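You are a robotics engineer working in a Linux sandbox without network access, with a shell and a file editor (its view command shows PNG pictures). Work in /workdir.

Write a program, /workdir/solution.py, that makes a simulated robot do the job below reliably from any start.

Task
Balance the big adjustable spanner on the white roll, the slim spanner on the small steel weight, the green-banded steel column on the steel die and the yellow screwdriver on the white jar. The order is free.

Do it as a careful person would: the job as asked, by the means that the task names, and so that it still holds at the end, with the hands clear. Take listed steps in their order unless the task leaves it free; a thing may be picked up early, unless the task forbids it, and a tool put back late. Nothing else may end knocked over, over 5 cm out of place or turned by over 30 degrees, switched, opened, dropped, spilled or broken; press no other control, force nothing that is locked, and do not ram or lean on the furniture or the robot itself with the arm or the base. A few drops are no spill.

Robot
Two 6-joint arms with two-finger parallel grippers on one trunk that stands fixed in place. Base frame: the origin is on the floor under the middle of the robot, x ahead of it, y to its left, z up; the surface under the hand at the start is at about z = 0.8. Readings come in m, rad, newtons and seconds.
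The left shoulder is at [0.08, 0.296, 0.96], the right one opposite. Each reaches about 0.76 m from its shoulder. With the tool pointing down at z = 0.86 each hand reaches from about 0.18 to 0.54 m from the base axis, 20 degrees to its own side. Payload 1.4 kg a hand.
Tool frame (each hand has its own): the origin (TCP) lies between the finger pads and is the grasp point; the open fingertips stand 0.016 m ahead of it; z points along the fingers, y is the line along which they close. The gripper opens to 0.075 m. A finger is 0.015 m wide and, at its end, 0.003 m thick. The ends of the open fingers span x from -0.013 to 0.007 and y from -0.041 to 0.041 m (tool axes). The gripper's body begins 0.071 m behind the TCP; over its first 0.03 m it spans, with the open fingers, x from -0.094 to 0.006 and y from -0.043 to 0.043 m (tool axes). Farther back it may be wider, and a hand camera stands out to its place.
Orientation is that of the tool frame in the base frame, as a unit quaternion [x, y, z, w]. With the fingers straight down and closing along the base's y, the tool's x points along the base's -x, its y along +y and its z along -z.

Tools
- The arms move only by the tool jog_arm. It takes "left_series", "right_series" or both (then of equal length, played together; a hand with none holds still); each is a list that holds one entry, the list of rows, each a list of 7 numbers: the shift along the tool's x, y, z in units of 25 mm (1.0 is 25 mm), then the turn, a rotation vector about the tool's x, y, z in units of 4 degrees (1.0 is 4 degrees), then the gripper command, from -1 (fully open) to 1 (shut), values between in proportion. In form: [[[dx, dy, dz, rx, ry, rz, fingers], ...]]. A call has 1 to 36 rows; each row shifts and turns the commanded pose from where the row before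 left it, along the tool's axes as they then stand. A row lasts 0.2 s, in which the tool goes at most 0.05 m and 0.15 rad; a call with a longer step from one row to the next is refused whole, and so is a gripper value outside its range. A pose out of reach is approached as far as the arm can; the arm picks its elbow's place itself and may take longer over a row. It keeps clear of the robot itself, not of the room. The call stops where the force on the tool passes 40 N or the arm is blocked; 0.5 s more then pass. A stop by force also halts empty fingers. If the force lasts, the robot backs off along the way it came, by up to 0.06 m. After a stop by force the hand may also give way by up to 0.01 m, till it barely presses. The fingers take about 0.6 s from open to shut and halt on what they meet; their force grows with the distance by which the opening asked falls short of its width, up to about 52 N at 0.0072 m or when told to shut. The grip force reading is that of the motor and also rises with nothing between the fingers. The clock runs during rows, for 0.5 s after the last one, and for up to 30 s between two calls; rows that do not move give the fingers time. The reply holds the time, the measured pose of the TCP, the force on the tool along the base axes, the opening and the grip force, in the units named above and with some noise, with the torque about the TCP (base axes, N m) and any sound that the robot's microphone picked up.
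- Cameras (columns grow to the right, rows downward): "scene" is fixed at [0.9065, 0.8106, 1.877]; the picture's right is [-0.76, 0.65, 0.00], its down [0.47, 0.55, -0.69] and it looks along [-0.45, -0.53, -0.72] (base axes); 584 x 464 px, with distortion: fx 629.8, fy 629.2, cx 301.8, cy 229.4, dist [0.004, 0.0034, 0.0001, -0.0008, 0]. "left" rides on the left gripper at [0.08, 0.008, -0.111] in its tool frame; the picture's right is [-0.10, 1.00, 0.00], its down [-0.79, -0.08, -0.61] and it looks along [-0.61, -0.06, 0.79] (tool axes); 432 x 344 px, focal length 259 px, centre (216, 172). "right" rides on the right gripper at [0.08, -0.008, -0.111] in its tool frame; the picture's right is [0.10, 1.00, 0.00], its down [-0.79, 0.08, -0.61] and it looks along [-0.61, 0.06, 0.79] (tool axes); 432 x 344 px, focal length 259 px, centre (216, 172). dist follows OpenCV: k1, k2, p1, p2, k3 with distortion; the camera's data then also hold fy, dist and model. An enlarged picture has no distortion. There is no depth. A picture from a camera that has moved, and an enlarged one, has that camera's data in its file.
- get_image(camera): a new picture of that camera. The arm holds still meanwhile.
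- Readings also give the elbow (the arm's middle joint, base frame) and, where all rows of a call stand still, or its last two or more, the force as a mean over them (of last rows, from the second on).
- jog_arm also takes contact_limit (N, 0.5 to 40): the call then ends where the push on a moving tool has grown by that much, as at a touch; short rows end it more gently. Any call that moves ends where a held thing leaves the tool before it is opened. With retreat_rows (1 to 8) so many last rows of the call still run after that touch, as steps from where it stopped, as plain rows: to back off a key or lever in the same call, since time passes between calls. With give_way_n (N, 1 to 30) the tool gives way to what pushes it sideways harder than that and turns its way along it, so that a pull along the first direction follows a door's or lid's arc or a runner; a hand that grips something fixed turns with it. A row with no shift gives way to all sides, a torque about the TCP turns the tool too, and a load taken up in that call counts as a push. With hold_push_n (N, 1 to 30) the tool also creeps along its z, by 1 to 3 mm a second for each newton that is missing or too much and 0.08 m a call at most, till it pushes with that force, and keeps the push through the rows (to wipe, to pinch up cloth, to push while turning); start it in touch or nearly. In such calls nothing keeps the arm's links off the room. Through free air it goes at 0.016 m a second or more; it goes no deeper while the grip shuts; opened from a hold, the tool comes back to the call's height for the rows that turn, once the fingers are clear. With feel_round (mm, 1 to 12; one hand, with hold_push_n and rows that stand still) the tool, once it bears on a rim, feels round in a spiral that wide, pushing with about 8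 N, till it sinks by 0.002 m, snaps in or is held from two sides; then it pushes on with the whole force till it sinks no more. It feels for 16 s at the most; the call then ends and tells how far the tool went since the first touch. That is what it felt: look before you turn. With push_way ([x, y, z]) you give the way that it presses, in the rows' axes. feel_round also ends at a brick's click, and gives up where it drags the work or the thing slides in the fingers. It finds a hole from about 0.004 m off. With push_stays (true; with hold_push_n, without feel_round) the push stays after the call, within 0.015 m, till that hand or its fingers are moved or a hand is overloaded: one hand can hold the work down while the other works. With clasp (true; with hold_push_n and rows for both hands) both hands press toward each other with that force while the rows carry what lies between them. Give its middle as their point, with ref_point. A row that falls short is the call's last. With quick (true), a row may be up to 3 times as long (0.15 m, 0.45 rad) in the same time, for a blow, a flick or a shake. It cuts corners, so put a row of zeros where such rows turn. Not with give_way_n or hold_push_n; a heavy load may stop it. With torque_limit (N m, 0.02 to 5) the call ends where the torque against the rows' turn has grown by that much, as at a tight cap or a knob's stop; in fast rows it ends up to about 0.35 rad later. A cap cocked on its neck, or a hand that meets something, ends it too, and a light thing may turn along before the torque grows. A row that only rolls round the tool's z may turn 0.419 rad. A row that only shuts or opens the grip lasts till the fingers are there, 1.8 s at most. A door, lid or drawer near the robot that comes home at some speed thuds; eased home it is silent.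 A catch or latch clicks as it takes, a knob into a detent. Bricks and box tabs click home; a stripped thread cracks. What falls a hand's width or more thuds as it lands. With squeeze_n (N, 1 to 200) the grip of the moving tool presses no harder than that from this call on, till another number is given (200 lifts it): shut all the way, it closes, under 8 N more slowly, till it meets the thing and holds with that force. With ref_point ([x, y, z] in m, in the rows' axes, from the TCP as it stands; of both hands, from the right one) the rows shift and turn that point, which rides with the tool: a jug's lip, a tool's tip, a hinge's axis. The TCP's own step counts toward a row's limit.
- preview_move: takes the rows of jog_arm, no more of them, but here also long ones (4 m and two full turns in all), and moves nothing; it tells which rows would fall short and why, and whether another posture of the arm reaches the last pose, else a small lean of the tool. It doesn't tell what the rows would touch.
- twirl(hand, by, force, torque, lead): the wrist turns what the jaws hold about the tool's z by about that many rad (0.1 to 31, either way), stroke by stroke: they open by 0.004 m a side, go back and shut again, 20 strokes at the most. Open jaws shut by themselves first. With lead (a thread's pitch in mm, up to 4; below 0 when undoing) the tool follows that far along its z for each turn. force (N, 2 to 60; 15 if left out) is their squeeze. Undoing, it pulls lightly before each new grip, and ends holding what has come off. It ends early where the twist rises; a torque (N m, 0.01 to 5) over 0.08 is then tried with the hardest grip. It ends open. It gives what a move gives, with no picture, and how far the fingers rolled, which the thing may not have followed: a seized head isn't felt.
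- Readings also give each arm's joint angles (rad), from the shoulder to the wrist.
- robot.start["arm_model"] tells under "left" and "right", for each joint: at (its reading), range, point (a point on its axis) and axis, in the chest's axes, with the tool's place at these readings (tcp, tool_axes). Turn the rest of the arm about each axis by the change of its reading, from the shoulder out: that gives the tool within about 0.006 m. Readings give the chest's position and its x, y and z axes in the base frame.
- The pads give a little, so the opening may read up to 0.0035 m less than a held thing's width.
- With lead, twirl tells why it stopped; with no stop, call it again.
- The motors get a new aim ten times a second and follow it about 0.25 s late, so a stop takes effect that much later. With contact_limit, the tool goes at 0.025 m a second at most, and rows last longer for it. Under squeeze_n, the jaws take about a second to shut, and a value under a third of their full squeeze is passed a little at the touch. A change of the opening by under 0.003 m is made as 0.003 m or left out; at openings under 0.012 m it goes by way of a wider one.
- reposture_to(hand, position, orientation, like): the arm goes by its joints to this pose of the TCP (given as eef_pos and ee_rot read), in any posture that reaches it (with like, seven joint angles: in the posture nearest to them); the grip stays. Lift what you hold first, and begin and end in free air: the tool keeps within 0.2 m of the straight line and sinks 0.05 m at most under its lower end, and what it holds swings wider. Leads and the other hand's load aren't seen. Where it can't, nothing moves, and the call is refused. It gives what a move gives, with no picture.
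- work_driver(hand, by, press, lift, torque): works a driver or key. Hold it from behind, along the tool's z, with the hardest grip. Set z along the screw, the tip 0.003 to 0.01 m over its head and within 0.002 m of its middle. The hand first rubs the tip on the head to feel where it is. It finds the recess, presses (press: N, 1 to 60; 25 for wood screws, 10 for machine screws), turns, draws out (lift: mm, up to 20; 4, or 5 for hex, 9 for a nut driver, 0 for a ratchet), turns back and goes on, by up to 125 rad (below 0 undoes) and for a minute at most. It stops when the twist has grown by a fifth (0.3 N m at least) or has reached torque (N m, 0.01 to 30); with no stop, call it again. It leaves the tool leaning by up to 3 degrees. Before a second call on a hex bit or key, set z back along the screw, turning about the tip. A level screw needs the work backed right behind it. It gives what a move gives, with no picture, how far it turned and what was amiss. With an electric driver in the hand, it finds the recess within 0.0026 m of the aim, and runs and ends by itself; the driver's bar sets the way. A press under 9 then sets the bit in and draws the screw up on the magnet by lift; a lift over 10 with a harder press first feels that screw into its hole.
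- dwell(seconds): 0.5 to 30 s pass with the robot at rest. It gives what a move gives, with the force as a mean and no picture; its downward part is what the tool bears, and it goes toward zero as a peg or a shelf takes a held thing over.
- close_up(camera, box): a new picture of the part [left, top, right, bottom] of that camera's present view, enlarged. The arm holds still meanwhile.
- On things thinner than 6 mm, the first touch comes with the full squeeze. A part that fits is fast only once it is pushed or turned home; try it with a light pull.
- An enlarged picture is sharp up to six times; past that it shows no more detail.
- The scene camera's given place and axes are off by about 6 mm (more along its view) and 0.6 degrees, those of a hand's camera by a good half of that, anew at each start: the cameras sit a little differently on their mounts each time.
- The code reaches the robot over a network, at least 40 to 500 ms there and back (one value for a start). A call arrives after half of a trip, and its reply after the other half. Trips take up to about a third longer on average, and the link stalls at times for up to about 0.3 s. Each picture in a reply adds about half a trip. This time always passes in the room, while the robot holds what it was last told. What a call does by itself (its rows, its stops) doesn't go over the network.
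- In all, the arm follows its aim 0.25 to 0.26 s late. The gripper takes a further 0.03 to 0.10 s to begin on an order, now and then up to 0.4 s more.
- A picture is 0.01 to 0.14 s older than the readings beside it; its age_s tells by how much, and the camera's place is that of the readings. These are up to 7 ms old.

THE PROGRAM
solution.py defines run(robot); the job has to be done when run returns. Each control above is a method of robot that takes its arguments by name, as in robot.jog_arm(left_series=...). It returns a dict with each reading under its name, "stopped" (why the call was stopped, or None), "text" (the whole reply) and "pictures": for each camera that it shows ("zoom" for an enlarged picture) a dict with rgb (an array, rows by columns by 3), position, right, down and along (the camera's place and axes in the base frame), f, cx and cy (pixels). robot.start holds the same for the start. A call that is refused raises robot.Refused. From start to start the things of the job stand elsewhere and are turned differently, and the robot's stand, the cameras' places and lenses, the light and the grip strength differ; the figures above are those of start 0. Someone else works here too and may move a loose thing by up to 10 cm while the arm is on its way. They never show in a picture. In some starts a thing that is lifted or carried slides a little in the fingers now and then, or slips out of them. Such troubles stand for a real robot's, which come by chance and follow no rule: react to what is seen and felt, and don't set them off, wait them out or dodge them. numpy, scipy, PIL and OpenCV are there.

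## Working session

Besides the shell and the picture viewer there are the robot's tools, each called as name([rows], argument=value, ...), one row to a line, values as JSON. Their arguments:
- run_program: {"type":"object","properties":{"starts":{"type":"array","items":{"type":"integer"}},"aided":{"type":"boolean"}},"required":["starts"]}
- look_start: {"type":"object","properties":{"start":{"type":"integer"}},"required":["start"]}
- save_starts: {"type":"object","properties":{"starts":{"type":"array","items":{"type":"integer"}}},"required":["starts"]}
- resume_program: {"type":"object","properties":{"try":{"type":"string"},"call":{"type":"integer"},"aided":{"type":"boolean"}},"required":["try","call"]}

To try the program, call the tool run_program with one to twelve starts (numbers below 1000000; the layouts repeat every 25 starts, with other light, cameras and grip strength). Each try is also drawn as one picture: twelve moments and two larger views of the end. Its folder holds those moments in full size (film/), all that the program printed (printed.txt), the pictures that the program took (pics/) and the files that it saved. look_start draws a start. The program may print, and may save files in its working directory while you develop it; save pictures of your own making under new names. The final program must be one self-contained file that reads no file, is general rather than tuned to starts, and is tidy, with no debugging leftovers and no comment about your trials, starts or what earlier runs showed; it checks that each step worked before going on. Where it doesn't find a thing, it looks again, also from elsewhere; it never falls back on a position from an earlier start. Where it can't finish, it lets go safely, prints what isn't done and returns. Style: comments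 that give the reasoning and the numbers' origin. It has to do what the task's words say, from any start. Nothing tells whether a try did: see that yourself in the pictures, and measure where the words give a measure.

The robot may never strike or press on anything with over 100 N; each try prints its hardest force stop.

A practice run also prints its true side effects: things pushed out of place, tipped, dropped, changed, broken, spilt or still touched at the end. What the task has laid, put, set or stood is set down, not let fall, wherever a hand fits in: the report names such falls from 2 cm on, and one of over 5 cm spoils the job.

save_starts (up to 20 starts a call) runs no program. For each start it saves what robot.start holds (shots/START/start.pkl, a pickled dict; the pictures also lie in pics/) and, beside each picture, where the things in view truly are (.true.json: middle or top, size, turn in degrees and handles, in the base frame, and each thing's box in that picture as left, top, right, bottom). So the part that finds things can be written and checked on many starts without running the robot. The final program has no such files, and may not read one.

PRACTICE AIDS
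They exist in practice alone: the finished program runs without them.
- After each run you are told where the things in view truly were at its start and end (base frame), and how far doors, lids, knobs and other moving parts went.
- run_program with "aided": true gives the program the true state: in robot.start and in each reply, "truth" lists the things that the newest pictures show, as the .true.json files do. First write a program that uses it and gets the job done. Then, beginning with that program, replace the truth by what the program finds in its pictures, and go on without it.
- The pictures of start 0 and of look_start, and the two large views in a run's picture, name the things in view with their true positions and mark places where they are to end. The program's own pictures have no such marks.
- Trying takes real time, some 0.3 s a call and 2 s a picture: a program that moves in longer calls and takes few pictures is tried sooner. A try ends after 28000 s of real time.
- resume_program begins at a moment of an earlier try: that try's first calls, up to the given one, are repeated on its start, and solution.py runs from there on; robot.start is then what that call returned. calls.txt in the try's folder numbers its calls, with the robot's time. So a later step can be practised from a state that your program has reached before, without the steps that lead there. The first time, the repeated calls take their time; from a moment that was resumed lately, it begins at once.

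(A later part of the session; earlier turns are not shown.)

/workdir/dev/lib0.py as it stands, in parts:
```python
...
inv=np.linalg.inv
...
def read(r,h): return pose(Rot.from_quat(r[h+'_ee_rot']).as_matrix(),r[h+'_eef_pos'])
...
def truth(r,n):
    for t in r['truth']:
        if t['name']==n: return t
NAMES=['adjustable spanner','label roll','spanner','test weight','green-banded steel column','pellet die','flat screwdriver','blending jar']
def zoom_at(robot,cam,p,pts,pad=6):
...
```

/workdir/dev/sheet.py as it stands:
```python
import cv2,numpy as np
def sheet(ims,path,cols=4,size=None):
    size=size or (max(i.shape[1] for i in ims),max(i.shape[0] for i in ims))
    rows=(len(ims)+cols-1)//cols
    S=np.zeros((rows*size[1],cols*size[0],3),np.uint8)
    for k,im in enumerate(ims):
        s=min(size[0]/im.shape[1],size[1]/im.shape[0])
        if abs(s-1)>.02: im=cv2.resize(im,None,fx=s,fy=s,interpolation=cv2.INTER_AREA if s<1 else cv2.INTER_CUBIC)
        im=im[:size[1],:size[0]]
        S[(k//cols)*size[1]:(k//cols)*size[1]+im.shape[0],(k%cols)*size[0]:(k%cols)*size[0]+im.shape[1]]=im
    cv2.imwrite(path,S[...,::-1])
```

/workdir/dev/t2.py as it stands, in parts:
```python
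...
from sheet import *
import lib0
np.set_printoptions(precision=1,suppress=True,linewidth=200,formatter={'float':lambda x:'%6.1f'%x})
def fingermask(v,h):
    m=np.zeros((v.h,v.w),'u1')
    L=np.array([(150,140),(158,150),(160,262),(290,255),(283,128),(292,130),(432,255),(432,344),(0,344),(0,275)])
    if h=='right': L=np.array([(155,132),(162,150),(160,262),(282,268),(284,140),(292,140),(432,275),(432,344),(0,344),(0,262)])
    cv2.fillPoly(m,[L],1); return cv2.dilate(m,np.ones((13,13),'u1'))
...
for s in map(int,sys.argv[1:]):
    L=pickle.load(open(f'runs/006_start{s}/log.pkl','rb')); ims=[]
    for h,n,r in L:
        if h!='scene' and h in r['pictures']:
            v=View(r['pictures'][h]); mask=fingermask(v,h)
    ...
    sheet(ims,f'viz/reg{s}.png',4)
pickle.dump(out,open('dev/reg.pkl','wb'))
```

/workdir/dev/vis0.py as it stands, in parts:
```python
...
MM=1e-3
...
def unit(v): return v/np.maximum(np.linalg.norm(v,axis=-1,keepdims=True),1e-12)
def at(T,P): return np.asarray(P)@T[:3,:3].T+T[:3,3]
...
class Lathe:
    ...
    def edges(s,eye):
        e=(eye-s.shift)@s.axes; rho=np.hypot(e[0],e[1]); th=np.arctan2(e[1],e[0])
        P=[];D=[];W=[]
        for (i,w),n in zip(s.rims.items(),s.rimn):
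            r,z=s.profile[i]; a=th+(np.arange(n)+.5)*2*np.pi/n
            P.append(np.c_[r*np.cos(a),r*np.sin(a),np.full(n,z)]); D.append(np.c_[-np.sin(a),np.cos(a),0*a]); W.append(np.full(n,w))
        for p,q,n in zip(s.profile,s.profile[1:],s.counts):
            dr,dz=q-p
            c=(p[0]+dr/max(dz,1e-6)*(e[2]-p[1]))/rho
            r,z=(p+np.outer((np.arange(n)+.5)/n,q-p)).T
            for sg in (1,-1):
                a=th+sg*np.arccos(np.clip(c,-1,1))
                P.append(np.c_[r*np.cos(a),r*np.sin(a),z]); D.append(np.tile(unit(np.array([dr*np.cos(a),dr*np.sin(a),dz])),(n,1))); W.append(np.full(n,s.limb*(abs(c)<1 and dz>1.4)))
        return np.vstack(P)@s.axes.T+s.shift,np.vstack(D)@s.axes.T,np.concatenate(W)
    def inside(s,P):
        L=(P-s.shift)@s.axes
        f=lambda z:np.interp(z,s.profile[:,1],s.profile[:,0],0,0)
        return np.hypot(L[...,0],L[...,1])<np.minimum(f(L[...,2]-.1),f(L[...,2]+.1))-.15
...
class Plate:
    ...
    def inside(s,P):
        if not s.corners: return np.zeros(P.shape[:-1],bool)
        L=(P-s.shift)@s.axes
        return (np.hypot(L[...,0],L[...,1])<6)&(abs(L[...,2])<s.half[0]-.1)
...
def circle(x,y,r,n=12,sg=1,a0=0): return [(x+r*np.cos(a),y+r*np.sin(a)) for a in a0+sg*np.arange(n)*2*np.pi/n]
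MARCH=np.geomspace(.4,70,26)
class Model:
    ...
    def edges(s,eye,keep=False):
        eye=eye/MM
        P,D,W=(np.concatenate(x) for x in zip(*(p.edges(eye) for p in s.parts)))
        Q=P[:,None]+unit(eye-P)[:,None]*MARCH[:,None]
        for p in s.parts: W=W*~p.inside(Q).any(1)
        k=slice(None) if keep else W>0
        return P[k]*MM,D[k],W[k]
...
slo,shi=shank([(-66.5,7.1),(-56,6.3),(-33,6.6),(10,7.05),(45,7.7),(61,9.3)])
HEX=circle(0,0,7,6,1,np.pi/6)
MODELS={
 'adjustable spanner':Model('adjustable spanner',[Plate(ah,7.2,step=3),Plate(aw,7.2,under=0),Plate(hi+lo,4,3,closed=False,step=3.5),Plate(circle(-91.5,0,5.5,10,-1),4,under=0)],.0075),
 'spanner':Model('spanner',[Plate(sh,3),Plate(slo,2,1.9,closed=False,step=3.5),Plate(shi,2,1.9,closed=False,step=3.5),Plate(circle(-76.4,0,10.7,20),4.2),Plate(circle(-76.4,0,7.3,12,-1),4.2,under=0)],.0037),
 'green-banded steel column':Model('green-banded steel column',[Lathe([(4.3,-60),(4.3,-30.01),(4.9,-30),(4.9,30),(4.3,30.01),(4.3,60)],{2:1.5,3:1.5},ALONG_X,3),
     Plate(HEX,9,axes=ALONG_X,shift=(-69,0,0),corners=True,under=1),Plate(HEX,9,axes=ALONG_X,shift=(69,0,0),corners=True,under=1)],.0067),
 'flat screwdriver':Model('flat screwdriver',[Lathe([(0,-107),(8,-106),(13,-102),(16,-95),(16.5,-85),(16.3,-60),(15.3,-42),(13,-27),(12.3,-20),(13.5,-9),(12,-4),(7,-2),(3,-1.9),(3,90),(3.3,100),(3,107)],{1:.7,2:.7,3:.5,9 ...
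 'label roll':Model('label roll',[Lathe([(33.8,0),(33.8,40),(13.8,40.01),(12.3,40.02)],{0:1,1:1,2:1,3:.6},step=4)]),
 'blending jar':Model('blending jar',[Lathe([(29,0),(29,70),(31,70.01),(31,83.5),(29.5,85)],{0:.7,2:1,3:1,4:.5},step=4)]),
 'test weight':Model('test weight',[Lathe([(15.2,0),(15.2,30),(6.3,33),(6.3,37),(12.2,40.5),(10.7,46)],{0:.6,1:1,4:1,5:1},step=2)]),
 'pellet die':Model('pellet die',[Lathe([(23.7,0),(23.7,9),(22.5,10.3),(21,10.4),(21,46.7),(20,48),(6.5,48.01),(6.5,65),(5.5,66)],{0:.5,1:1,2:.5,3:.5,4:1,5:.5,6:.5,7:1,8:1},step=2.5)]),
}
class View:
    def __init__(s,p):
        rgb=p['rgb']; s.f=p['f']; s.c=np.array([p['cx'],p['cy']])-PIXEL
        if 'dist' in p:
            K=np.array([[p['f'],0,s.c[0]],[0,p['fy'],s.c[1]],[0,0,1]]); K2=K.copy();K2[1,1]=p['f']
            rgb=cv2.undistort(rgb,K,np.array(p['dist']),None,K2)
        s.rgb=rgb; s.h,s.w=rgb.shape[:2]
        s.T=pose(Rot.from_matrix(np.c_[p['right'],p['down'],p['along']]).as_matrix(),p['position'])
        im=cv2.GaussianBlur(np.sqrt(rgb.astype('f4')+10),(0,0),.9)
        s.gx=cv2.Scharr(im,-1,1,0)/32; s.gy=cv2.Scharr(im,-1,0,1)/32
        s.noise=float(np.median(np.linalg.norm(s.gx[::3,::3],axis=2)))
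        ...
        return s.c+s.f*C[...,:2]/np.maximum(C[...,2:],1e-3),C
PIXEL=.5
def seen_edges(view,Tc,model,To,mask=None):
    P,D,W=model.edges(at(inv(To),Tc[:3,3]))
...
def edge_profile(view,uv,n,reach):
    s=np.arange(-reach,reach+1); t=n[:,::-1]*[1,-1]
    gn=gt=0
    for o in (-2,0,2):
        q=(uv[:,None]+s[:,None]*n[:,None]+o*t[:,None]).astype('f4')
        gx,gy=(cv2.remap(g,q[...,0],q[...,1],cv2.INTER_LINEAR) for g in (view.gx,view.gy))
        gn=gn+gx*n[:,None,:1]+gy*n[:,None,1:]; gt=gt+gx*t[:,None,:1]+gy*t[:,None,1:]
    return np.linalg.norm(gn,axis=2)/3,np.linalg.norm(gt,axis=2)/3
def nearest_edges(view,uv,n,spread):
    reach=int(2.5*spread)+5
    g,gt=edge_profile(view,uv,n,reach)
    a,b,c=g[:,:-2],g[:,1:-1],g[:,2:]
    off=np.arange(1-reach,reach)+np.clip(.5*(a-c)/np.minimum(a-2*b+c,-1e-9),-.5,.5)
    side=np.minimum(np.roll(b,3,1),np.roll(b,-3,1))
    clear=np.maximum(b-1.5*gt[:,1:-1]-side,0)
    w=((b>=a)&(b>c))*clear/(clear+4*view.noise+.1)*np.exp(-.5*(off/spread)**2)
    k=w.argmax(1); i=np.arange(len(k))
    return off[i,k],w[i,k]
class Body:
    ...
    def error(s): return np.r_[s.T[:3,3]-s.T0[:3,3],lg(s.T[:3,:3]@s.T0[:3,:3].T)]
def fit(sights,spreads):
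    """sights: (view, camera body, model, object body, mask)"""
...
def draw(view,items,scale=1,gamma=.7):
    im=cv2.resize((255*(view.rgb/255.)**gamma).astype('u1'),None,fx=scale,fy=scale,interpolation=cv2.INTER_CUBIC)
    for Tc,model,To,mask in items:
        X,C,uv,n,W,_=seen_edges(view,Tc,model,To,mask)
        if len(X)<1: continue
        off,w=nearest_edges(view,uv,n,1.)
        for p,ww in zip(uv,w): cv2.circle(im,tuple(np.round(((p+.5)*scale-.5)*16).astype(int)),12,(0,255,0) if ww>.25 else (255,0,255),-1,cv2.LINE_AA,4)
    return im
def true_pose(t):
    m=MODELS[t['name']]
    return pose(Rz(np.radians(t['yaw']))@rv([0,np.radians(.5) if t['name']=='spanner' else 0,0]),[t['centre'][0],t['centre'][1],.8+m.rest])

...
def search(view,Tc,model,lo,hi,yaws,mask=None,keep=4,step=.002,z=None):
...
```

View /workdir/viz/a.png

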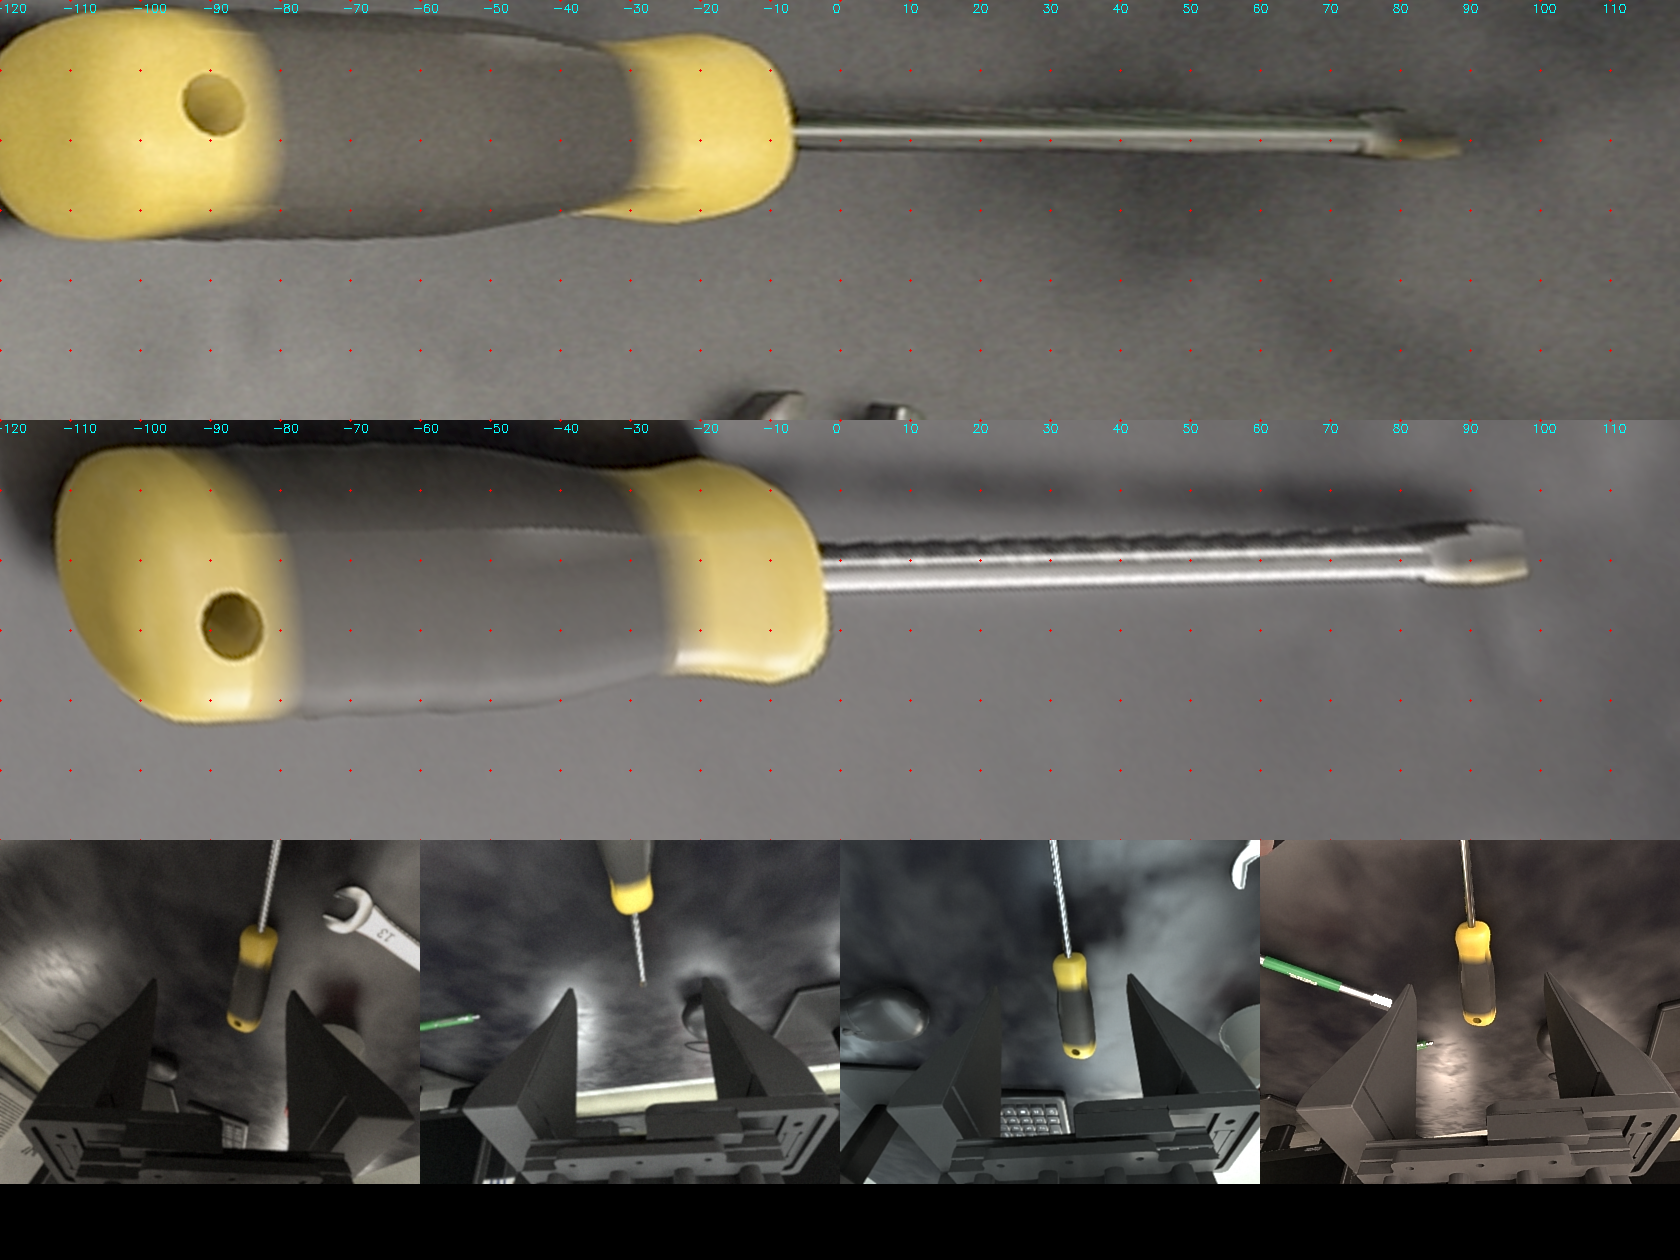

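```bash
cd /workdir; python3 - <<'E'
s=open('dev/vis0.py').read()
a=s.index("        s.rimn=");b=s.index("        for p,q,n in zip(s.profile,s.profile[1:],s.counts):")
s=s[:a]+'''        s.rimn=[max(16,int(2*np.pi*r/step)) for r,z in s.profile]
    def edges(s,eye):
        e=(eye-s.shift)@s.axes; rho=np.hypot(e[0],e[1]); th=np.arctan2(e[1],e[0])
        P=[];D=[];W=[]
        slope=np.vstack([[1,0],np.diff(s.profile,axis=0),[-1,0]])
        for i,((r,z),n) in enumerate(zip(s.profile,s.rimn)):
            a=(np.arange(n)+.5)*2*np.pi/n
            f0,f1=(dz*(rho*np.cos(a)-r)-dr*(e[2]-z)>0 for dr,dz in slope[i:i+2]); a=a+th
            P.append(np.c_[r*np.cos(a),r*np.sin(a),np.full(n,z)]); D.append(np.c_[-np.sin(a),np.cos(a),0*a]); W.append(np.where(f0!=f1,1 if z or s.axes[2,2]==0 else .6,f0*s.rims.get(i,0)))
'''+s[b:]
s=s.replace("""        Q=P[:,None]+unit(eye-P)[:,None]*MARCH[:,None]
        for p in s.parts: W=W*~p.inside(Q).any(1)
""","""        k=W>0; Q=P[k,None]+unit(eye-P[k])[:,None]*MARCH[:,None]
        for p in s.parts: W[k]*=~p.inside(Q).any(1)
""")
s=s.replace("[(0,-107),(8,-106),(13,-102),(16,-95),(16.5,-85),(16.3,-60),(15.3,-42),(13,-27),(12.3,-20),(13.5,-9),(12,-4),(7,-2),(3,-1.9),(3,90),(3.3,100),(3,107)],{1:.7,2:.7,3:.5,9:.5,10:.7,11:.7,15:.5}",
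 "[(5,-107),(11,-105),(14.5,-100),(16,-92),(16.2,-80),(16,-60),(15.2,-45),(13,-30),(12.3,-22),(13.3,-12),(12,-6),(8,-3),(3,-2.9),(3,88),(3,102)],{12:.5}")
s=s.replace("(13.8,40.01),(12.3,40.02)","(13,40.01),(11.3,40.02)").replace("[(29,0),(29,70),(31,70.01)","[(30,0),(30,70),(31,70.01)")
open('dev/vis0.py','w').write(s)
E
cat > dev/refine.py <<'E'
import sys,pickle,time; sys.path.insert(0,'dev')
from vis0 import *
from sheet import *
import lib0
np.set_printoptions(precision=2,suppress=True,linewidth=200)
exec(open('dev/t2.py').read().split("out=[]")[0].split("import lib0")[1].split("\n",2)[2])
reg=pickle.load(open('dev/reg.pkl','rb'))
def zmask(full,z,h):
    m=fingermask(full,h); k=z.f/full.f
    return cv2.warpAffine(m,np.array([[k,0,z.c[0]-k*full.c[0]],[0,k,z.c[1]-k*full.c[1]]]),(z.w,z.h),flags=cv2.INTER_NEAREST)
obs={n:[] for n in MODELS}
for s in [3,4,6,11,17]:
    L=pickle.load(open(f'runs/006_start{s}/log.pkl','rb')) if s!=3 else [('scene',n,r) for n,r in zip([t['name'] for t in pickle.load(open('runs/004_start3/log.pkl','rb'))[0]['truth']] and lib0.NAMES,pickle.load(open('runs/004_start3/log.pkl','rb')))]
    for k,(h,n,r) in enumerate(L):
        if not n or 'zoom' not in r['pictures'] or not lib0.truth(r,n): continue
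        v=View(r['pictures']['zoom']); m=MODELS[n]; t=lib0.truth(r,n); To=true_pose(t); y=np.radians(t['yaw'])
        if h=='scene':
            c=search(v,v.T,m,To[:2,3]-.03,To[:2,3]+.03,y+np.radians([-1.5,0,1.5]) if m.rest else [0],step=.001,keep=3); res=[]
            for _,T in c:
                cam=Body(v.T,1e-6,1e-4); ob=Body(T,.006,[.5,.5,2])
                res.append((fit([(v,cam,m,ob,None)],[1.5,1,1,.7,.5,.5,.3,.3])[0],cam,ob))
            q,cam,ob=max(res,key=lambda x:x[0]); mask=None
        else:
            Tc=[x for x in reg if x[:3]==(s,h,n)][-1][6]; mask=zmask(View(L[k-1][2]['pictures'][h]),v,h)
            cam=Body(Tc,1e-6,1e-4); ob=Body(To,.003,1)
            q=fit([(v,cam,m,ob,mask)],[2,1.5,1,1,.7,.5,.5,.3,.3])[0]
        obs[n].append((v,cam,ob,mask))
for n,m in MODELS.items():
    pars=[]
    for p in m.parts:
        for nm in ('profile','outline','half'):
            if hasattr(p,nm):
                A=getattr(p,nm)
                if n.startswith('green') and nm!='profile': continue
                pars+=[(A,i) for i in np.ndindex(A.shape)]
    x0=np.array([A[i] for A,i in pars])
    sig=np.full(len(x0),1.)
    if not m.rest:
        sig[1]=.01; sig[-1]=.01 if n!='label roll' else sig[-1]
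    for it,sp in enumerate([1,.7,.7,.5,.5,.35,.3]):
        N=len(pars); H=np.diag(1/sig**2)*4; g=-H@(np.array([A[i] for A,i in pars])-x0); qs=[]
        for v,cam,ob,mask in obs[n]:
            qs.append(fit([(v,cam,m,ob,mask)],[sp,sp])[0])
            eye=at(inv(ob.T),cam.T[:3,3]); P,D,W=m.edges(eye,True); k=W>0
            X,C,uv,nn,Wt,ok=seen_edges(v,cam.T,m,ob.T,mask)
            spread=max(1,sp*v.f*MM/np.median(C[:,2])); off,w=nearest_edges(v,uv,nn,spread)
            a=v.f/C[:,2:]*np.c_[nn,-(nn*C[:,:2]).sum(1)/C[:,2]]@cam.T[:3,:3].T
            J=[]
            for A,i in pars:
                A[i]+=1e-4; P2=np.concatenate([p.edges(eye/MM)[0] for p in m.parts])*MM; A[i]-=1e-4
                J.append(np.clip((((P2-P)[k][ok]@ob.T[:3,:3].T)*a).sum(1)/1e-4,-20,20))
            J=np.array(J).T; Jo=np.c_[a,np.cross(X-ob.T[:3,3],a)]; wt=w*Wt/spread**2
            Hoo=Jo.T@(Jo*wt[:,None])+ob.info; Hpo=J.T@(Jo*wt[:,None]); go=Jo.T@(wt*off)-ob.info@ob.error()
            H+=J.T@(J*wt[:,None])-Hpo@np.linalg.solve(Hoo,Hpo.T); g+=J.T@(wt*off)-Hpo@np.linalg.solve(Hoo,go)
        d=np.linalg.solve(H,g)
        for (A,i),x in zip(pars,d): A[i]+=x
        for p in m.parts:
            if hasattr(p,'profile'):
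                for j in range(1,len(p.profile)): p.profile[j,1]=max(p.profile[j,1],p.profile[j-1,1]+.01)
        if it in(0,6): print(n,np.array(qs))
    for p in m.parts:
        print('   ',[tuple(round(float(x),1) for x in r) for r in (p.profile if hasattr(p,'profile') else p.outline)],getattr(p,'half',''))
    sheet([draw(v,[(cam.T,m,ob.T,mask)]) for v,cam,ob,mask in obs[n]],'viz/m_%s.png'%n.replace(' ','_'),3,(584,464))
E
time python3 dev/refine.py
```

```text
adjustable spanner [0.6  0.63 0.5  0.74 0.69 0.72 0.58 0.74 0.55]
adjustable spanner [0.56 0.55 0.58 0.75 0.69 0.62 0.62 0.77 0.61]
    [(42.0, -11.5), (46.4, -18.7), (57.8, -23.8), (60.2, -22.8), (62.5, -16.6), (66.5, -18.1), (64.9, -24.8), (66.3, -27.9), (73.1, -29.4), (78.8, -28.4), (87.9, -23.4), (96.6, -17.0), (96.8, -14.2), (71.1, -4.6), (75.1, 6.0), (101.0, -3.3), (101.7, 1.9), (99.1, 7.5), (93.3, 15.5), (87.5, 19.7), (76.0, 23.1), (66.1, 25.1), (54.5, 23.6), (43.1, 21.4), (40.0, 18.7), (36.5, 9.6), (34.8, 2.8)] [6.85]
    [(55.6, 11.8), (69.8, 6.7), (63.1, -11.4), (49.0, -6.2)] [7.44]
    [(34.1, 12.2), (19.1, 10.1), (4.0, 9.3), (-39.0, 9.8), (-92.1, 11.1), (-99.2, 8.1), (-102.4, 2.5), (-102.6, -2.7), (-99.4, -8.4), (-92.2, -10.1), (-39.0, -9.5), (4.0, -10.1), (19.0, -11.1), (34.0, -12.8)] [3.76]
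    [(-85.9, -0.0), (-86.9, -3.4), (-89.7, -5.5), (-93.3, -5.5), (-96.1, -3.4), (-97.0, -0.0), (-96.0, 3.3), (-93.2, 5.3), (-89.8, 5.3), (-87.0, 3.3)] [3.5]
spanner [0.67 0.56 0.61 0.75 0.63 0.73 0.62 0.74 0.65]
spanner [0.61 0.5  0.6  0.76 0.69 0.71 0.6  0.79 0.68]
    [(60.1, -5.4), (63.1, -10.0), (68.1, -13.5), (73.7, -14.4), (79.5, -13.3), (84.4, -9.9), (87.4, -5.4), (87.0, -2.9), (73.2, -6.5), (68.1, -0.9), (69.7, 6.5), (83.0, 9.9), (83.3, 11.6), (80.3, 14.2), (74.4, 15.5), (68.7, 14.7), (63.3, 11.4), (60.1, 6.3), (58.6, 0.3)] [2.58]
    [(-66.5, -6.9), (-56.0, -6.0), (-33.0, -6.4), (10.0, -7.4), (44.9, -8.5), (60.8, -10.6)] [0.5]
    [(61.1, 8.5), (45.1, 6.6), (10.0, 6.2), (-33.0, 5.9), (-56.0, 5.8), (-66.5, 7.0)] [2.01]
    [(-65.9, 0.0), (-66.3, 3.3), (-67.8, 6.2), (-70.2, 8.6), (-73.1, 10.1), (-76.4, 10.6), (-79.7, 10.1), (-82.6, 8.6), (-85.0, 6.2), (-86.5, 3.3), (-87.1, 0.0), (-86.5, -3.3), (-85.0, -6.2), (-82.5, -8.4), (-79.6, -9.9), (-76.4, -10.6), (-73.2, -10.0), (-70.2, -8.6), (-67.9, -6.2), (-66.5, -3.2)] [3.96]
    [(-68.8, 0.0), (-69.9, -3.7), (-72.7, -6.3), (-76.4, -7.1), (-79.9, -6.1), (-82.5, -3.5), (-83.5, 0.0), (-82.6, 3.6), (-80.1, 6.4), (-76.4, 7.5), (-72.6, 6.6), (-69.8, 3.8)] [4.28]
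green-banded steel column [0.57 0.46 0.42 0.59 0.48 0.59 0.43 0.6  0.61]
green-banded steel column [0.43 0.37 0.39 0.51 0.48 0.5  0.43 0.52 0.6 ]
    [(3.7, -59.9), (3.7, -30.0), (4.7, -30.0), (4.8, 29.9), (3.7, 30.1), (3.6, 60.2)] 
    [(6.1, 3.5), (0.0, 7.0), (-6.1, 3.5), (-6.1, -3.5), (-0.0, -7.0), (6.1, -3.5)] [9.]
    [(6.1, 3.5), (0.0, 7.0), (-6.1, 3.5), (-6.1, -3.5), (-0.0, -7.0), (6.1, -3.5)] [9.]
flat screwdriver [0.64 0.54 0.49 0.54 0.59 0.58 0.56 0.71 0.68]
flat screwdriver [0.57 0.45 0.57 0.58 0.68 0.66 0.66 0.67 0.66]
    [(5.0, -106.8), (10.9, -104.7), (15.6, -100.3), (16.5, -92.1), (16.3, -80.0), (16.2, -60.0), (15.7, -44.9), (13.0, -30.0), (12.3, -22.0), (13.6, -11.8), (12.3, -5.8), (8.3, -2.9), (2.0, -2.9), (2.2, 87.9), (3.5, 101.7)] 
label roll [0.83 0.86 0.77 0.91 0.88 0.86 0.9  0.92 0.9 ]
label roll [0.82 0.84 0.73 0.88 0.87 0.85 0.88 0.89 0.88]
    [(33.9, -0.0), (33.9, 39.9), (13.0, 39.9), (11.0, 40.3)] 
blending jar [0.8  0.73 0.69 0.84 0.65 0.81 0.75 0.76 0.79]
blending jar [0.77 0.66 0.67 0.8  0.63 0.76 0.72 0.73 0.76]
    [(29.9, 0.0), (30.2, 69.9), (30.8, 71.0), (30.9, 83.5), (29.7, 85.0)] 
test weight [0.79 0.78 0.57 0.83 0.64 0.77 0.63 0.83 0.63]
test weight [0.75 0.75 0.53 0.81 0.59 0.73 0.57 0.81 0.59]
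    [(15.1, 0.0), (15.2, 30.7), (6.3, 33.0), (6.3, 37.0), (12.0, 40.5), (10.6, 46.0)] 
pellet die [0.74 0.67 0.63 0.75 0.71 0.74 0.66 0.74 0.74]
pellet die [0.64 0.6  0.54 0.64 0.64 0.66 0.58 0.64 0.66]
    [(23.9, 0.0), (24.1, 10.0), (22.8, 11.4), (21.0, 12.3), (20.9, 46.0), (19.8, 47.7), (6.5, 48.7), (6.5, 64.4), (5.3, 66.0)] 
real	0m34.279s
user	0m44.737s
sys	0m1.335s
```

View /workdir/viz/m_green-banded_steel_column.png

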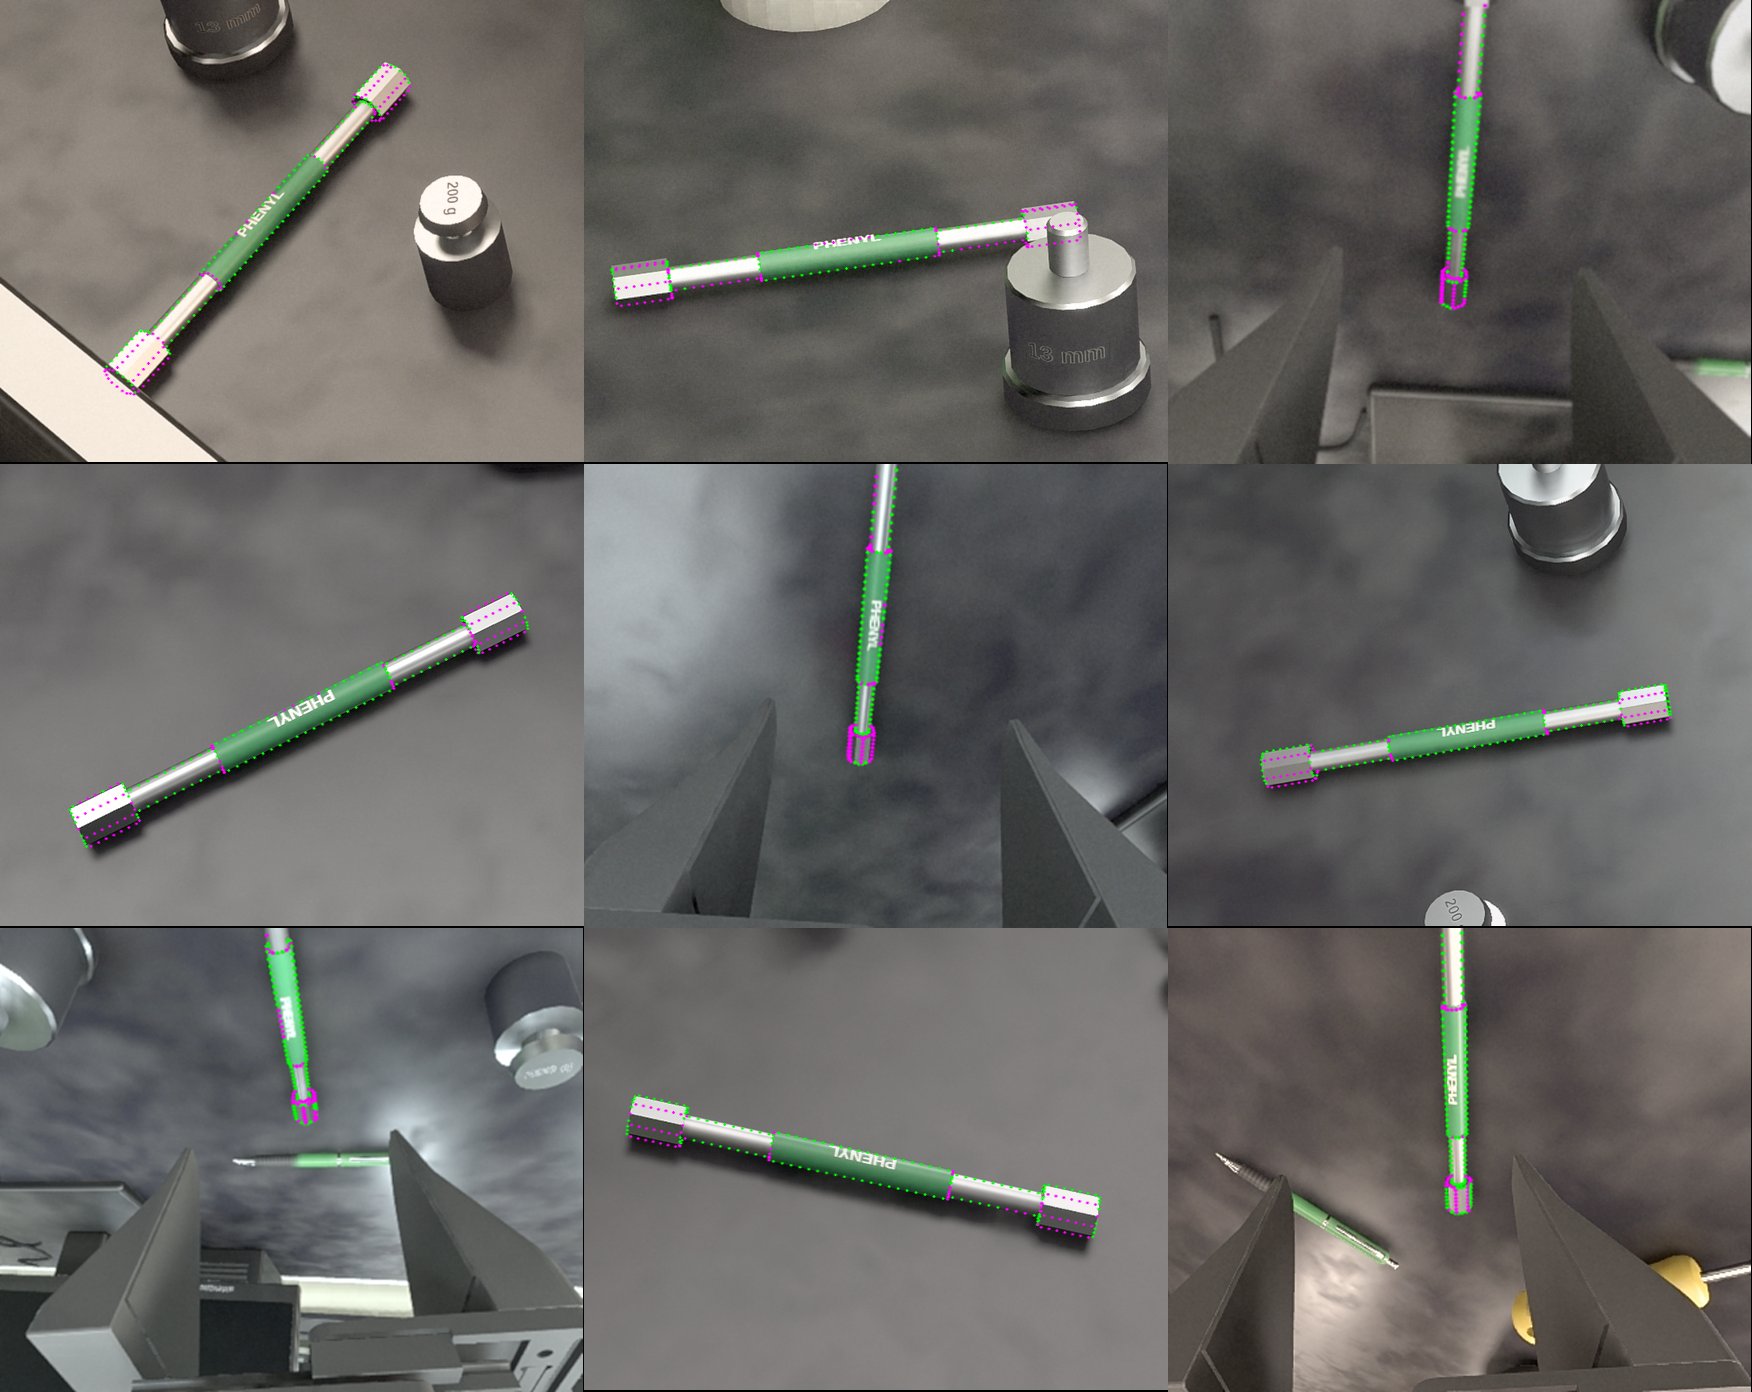

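```bash
cd /workdir; python3 - <<'E'
s=open('dev/vis0.py').read()
s=s.replace("HEX=circle(0,0,7,6,1,np.pi/6)","HEX=circle(0,0,7.1,6,1,0)")
s=s.replace("[(4.3,-60),(4.3,-30.01),(4.9,-30),(4.9,30),(4.3,30.01),(4.3,60)]","[(4,-60),(4,-30.01),(4.75,-30),(4.75,30),(4,30.01),(4,60)]").replace("],.0067),","],.0064),")
s=s.replace("im=cv2.GaussianBlur(np.sqrt(rgb.astype('f4')+10),(0,0),.9)","im=cv2.GaussianBlur(cv2.transform(np.sqrt(rgb.astype('f4')+10),OPPONENT),(0,0),.9)")
s=s.replace("PIXEL=.5","PIXEL=.5\nOPPONENT=np.array([[.58,.58,.58],[-.6,1.2,-.6],[.8,0,-.8]])")
s=s.replace("    return np.linalg.norm(gn,axis=2)/3,np.linalg.norm(gt,axis=2)/3","    gn,gt=abs(gn)/3,abs(gt)/3\n    return np.linalg.norm(gn*(gn**2/(gn**2+2*gt**2+1e-9))**2,axis=2)")
s=s.replace("g,gt=edge_profile","g=edge_profile").replace("clear=np.maximum(b-1.5*gt[:,1:-1]-side,0)","clear=np.maximum(b-side,0)")
s=s.replace("[(23.7,0),(23.7,9),(22.5,10.3),(21,10.4),(21,46.7),(20,48),(6.5,48.01),(6.5,65),(5.5,66)]","[(24,0),(24,10),(22.7,11.6),(21,11.9),(21,46.3),(19.7,48),(6.5,48.01),(6.5,64.5),(5.3,66)]")
s=s.replace("[(15.2,0),(15.2,30),(6.3,33),(6.3,37),(12.2,40.5),(10.7,46)]","[(15.1,0),(15.1,30.7),(6.3,33),(6.3,37),(12,40.5),(10.6,46)]")
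s=s.replace("(30,70),(31,70.01)","(30,70.8),(31,71)").replace("(11.3,40.02)","(11,40.02)").replace("(3,-2.9),(3,88),(3,102)","(2.8,-2.9),(2.8,88),(3.3,102)")
open('dev/vis0.py','w').write(s)
E
sed -i "s/if n.startswith('green') and nm!='profile': continue/pass/" dev/refine.py; python3 dev/refine.py
```

```text
adjustable spanner [0.63 0.67 0.55 0.76 0.72 0.74 0.62 0.76 0.59]
adjustable spanner [0.58 0.57 0.62 0.77 0.72 0.64 0.65 0.78 0.65]
    [(42.1, -11.4), (46.4, -18.7), (57.8, -23.8), (60.2, -22.8), (62.4, -16.6), (66.6, -18.1), (64.9, -24.8), (66.3, -28.0), (73.1, -29.5), (78.8, -28.4), (87.9, -23.4), (96.6, -17.0), (96.9, -14.2), (71.1, -4.6), (75.0, 6.1), (101.0, -3.4), (101.7, 1.9), (99.1, 7.5), (93.3, 15.5), (87.5, 19.7), (76.0, 23.1), (66.1, 25.1), (54.5, 23.5), (43.1, 21.5), (40.0, 18.7), (36.6, 9.6), (34.8, 2.8)] [6.82]
    [(55.6, 11.9), (69.8, 6.7), (63.1, -11.4), (48.9, -6.2)] [7.43]
    [(34.1, 12.2), (19.1, 10.1), (4.0, 9.4), (-39.0, 9.9), (-92.1, 11.1), (-99.2, 8.0), (-102.4, 2.6), (-102.7, -2.7), (-99.4, -8.4), (-92.2, -10.1), (-39.0, -9.5), (4.0, -10.1), (19.0, -11.1), (34.0, -12.8)] [3.74]
    [(-85.9, -0.0), (-86.9, -3.4), (-89.7, -5.5), (-93.3, -5.5), (-96.0, -3.3), (-97.0, -0.0), (-96.0, 3.3), (-93.2, 5.3), (-89.8, 5.3), (-87.0, 3.3)] [3.55]
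spanner [0.7  0.58 0.64 0.77 0.67 0.75 0.67 0.76 0.68]
spanner [0.65 0.52 0.64 0.74 0.72 0.69 0.65 0.79 0.71]
    [(60.1, -5.4), (63.2, -10.0), (68.1, -13.4), (73.7, -14.4), (79.4, -13.3), (84.4, -9.9), (87.4, -5.5), (86.9, -2.9), (73.3, -6.5), (68.0, -0.9), (69.7, 6.5), (83.1, 9.8), (83.4, 11.7), (80.3, 14.1), (74.4, 15.5), (68.7, 14.7), (63.4, 11.4), (60.0, 6.2), (58.7, 0.3)] [2.65]
    [(-66.5, -6.9), (-56.0, -6.0), (-33.0, -6.4), (10.0, -7.4), (44.9, -8.5), (60.8, -10.6)] [0.5]
    [(61.1, 8.7), (45.1, 6.9), (10.0, 6.4), (-33.0, 5.9), (-56.0, 5.8), (-66.5, 7.0)] [1.8]
    [(-66.0, 0.0), (-66.3, 3.3), (-67.8, 6.2), (-70.2, 8.6), (-73.1, 10.1), (-76.4, 10.5), (-79.7, 10.1), (-82.6, 8.5), (-84.9, 6.2), (-86.5, 3.3), (-87.1, 0.0), (-86.5, -3.3), (-85.0, -6.2), (-82.6, -8.4), (-79.6, -9.9), (-76.4, -10.6), (-73.2, -10.0), (-70.2, -8.5), (-67.9, -6.2), (-66.5, -3.2)] [3.9]
    [(-68.8, 0.0), (-69.9, -3.7), (-72.7, -6.3), (-76.4, -7.1), (-79.9, -6.1), (-82.5, -3.5), (-83.5, 0.0), (-82.6, 3.6), (-80.1, 6.4), (-76.4, 7.5), (-72.6, 6.6), (-69.8, 3.8)] [4.2]
green-banded steel column [0.73 0.6  0.5  0.81 0.62 0.78 0.56 0.8  0.75]
green-banded steel column [0.63 0.53 0.46 0.73 0.59 0.69 0.54 0.73 0.72]
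    [(3.7, -60.1), (3.7, -30.0), (4.8, -30.0), (4.8, 30.0), (3.8, 30.0), (3.6, 60.2)] 
    [(7.0, -0.2), (3.7, 6.5), (-3.6, 6.5), (-7.1, -0.1), (-3.3, -6.0), (3.4, -6.0)] [9.07]
    [(7.1, -0.1), (3.6, 6.4), (-3.7, 6.5), (-7.1, -0.1), (-3.3, -6.0), (3.4, -6.0)] [9.04]
flat screwdriver [0.69 0.59 0.58 0.61 0.65 0.65 0.62 0.75 0.72]
flat screwdriver [0.63 0.48 0.62 0.65 0.7  0.69 0.72 0.7  0.68]
    [(5.0, -106.8), (10.9, -104.7), (15.6, -100.4), (16.5, -92.1), (16.3, -80.0), (16.2, -60.0), (15.6, -44.9), (13.1, -30.0), (12.4, -21.9), (13.5, -11.8), (12.5, -5.8), (8.5, -2.9), (2.0, -2.9), (2.0, 87.8), (3.8, 101.6)] 
label roll [0.84 0.86 0.78 0.91 0.89 0.87 0.91 0.92 0.9 ]
label roll [0.82 0.85 0.73 0.88 0.88 0.85 0.88 0.9  0.89]
    [(33.9, -0.0), (33.9, 39.9), (12.9, 39.9), (11.0, 40.3)] 
blending jar [0.83 0.76 0.73 0.87 0.69 0.84 0.78 0.81 0.82]
blending jar [0.77 0.67 0.69 0.81 0.64 0.79 0.73 0.76 0.77]
    [(29.9, 0.0), (30.2, 70.4), (30.8, 71.1), (30.9, 83.5), (29.7, 85.0)] 
test weight [0.82 0.81 0.61 0.86 0.68 0.8  0.68 0.86 0.67]
test weight [0.77 0.77 0.57 0.82 0.61 0.76 0.61 0.82 0.64]
    [(15.0, 0.0), (15.2, 30.7), (6.3, 33.0), (6.3, 37.0), (11.9, 40.5), (10.6, 46.0)] 
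pellet die [0.78 0.71 0.67 0.78 0.76 0.78 0.71 0.78 0.77]
pellet die [0.67 0.62 0.56 0.67 0.68 0.71 0.63 0.67 0.69]
    [(23.8, 0.0), (24.1, 10.2), (22.8, 11.7), (20.9, 12.7), (20.9, 46.1), (19.8, 47.8), (6.4, 48.8), (6.5, 64.5), (5.2, 66.0)] 
```

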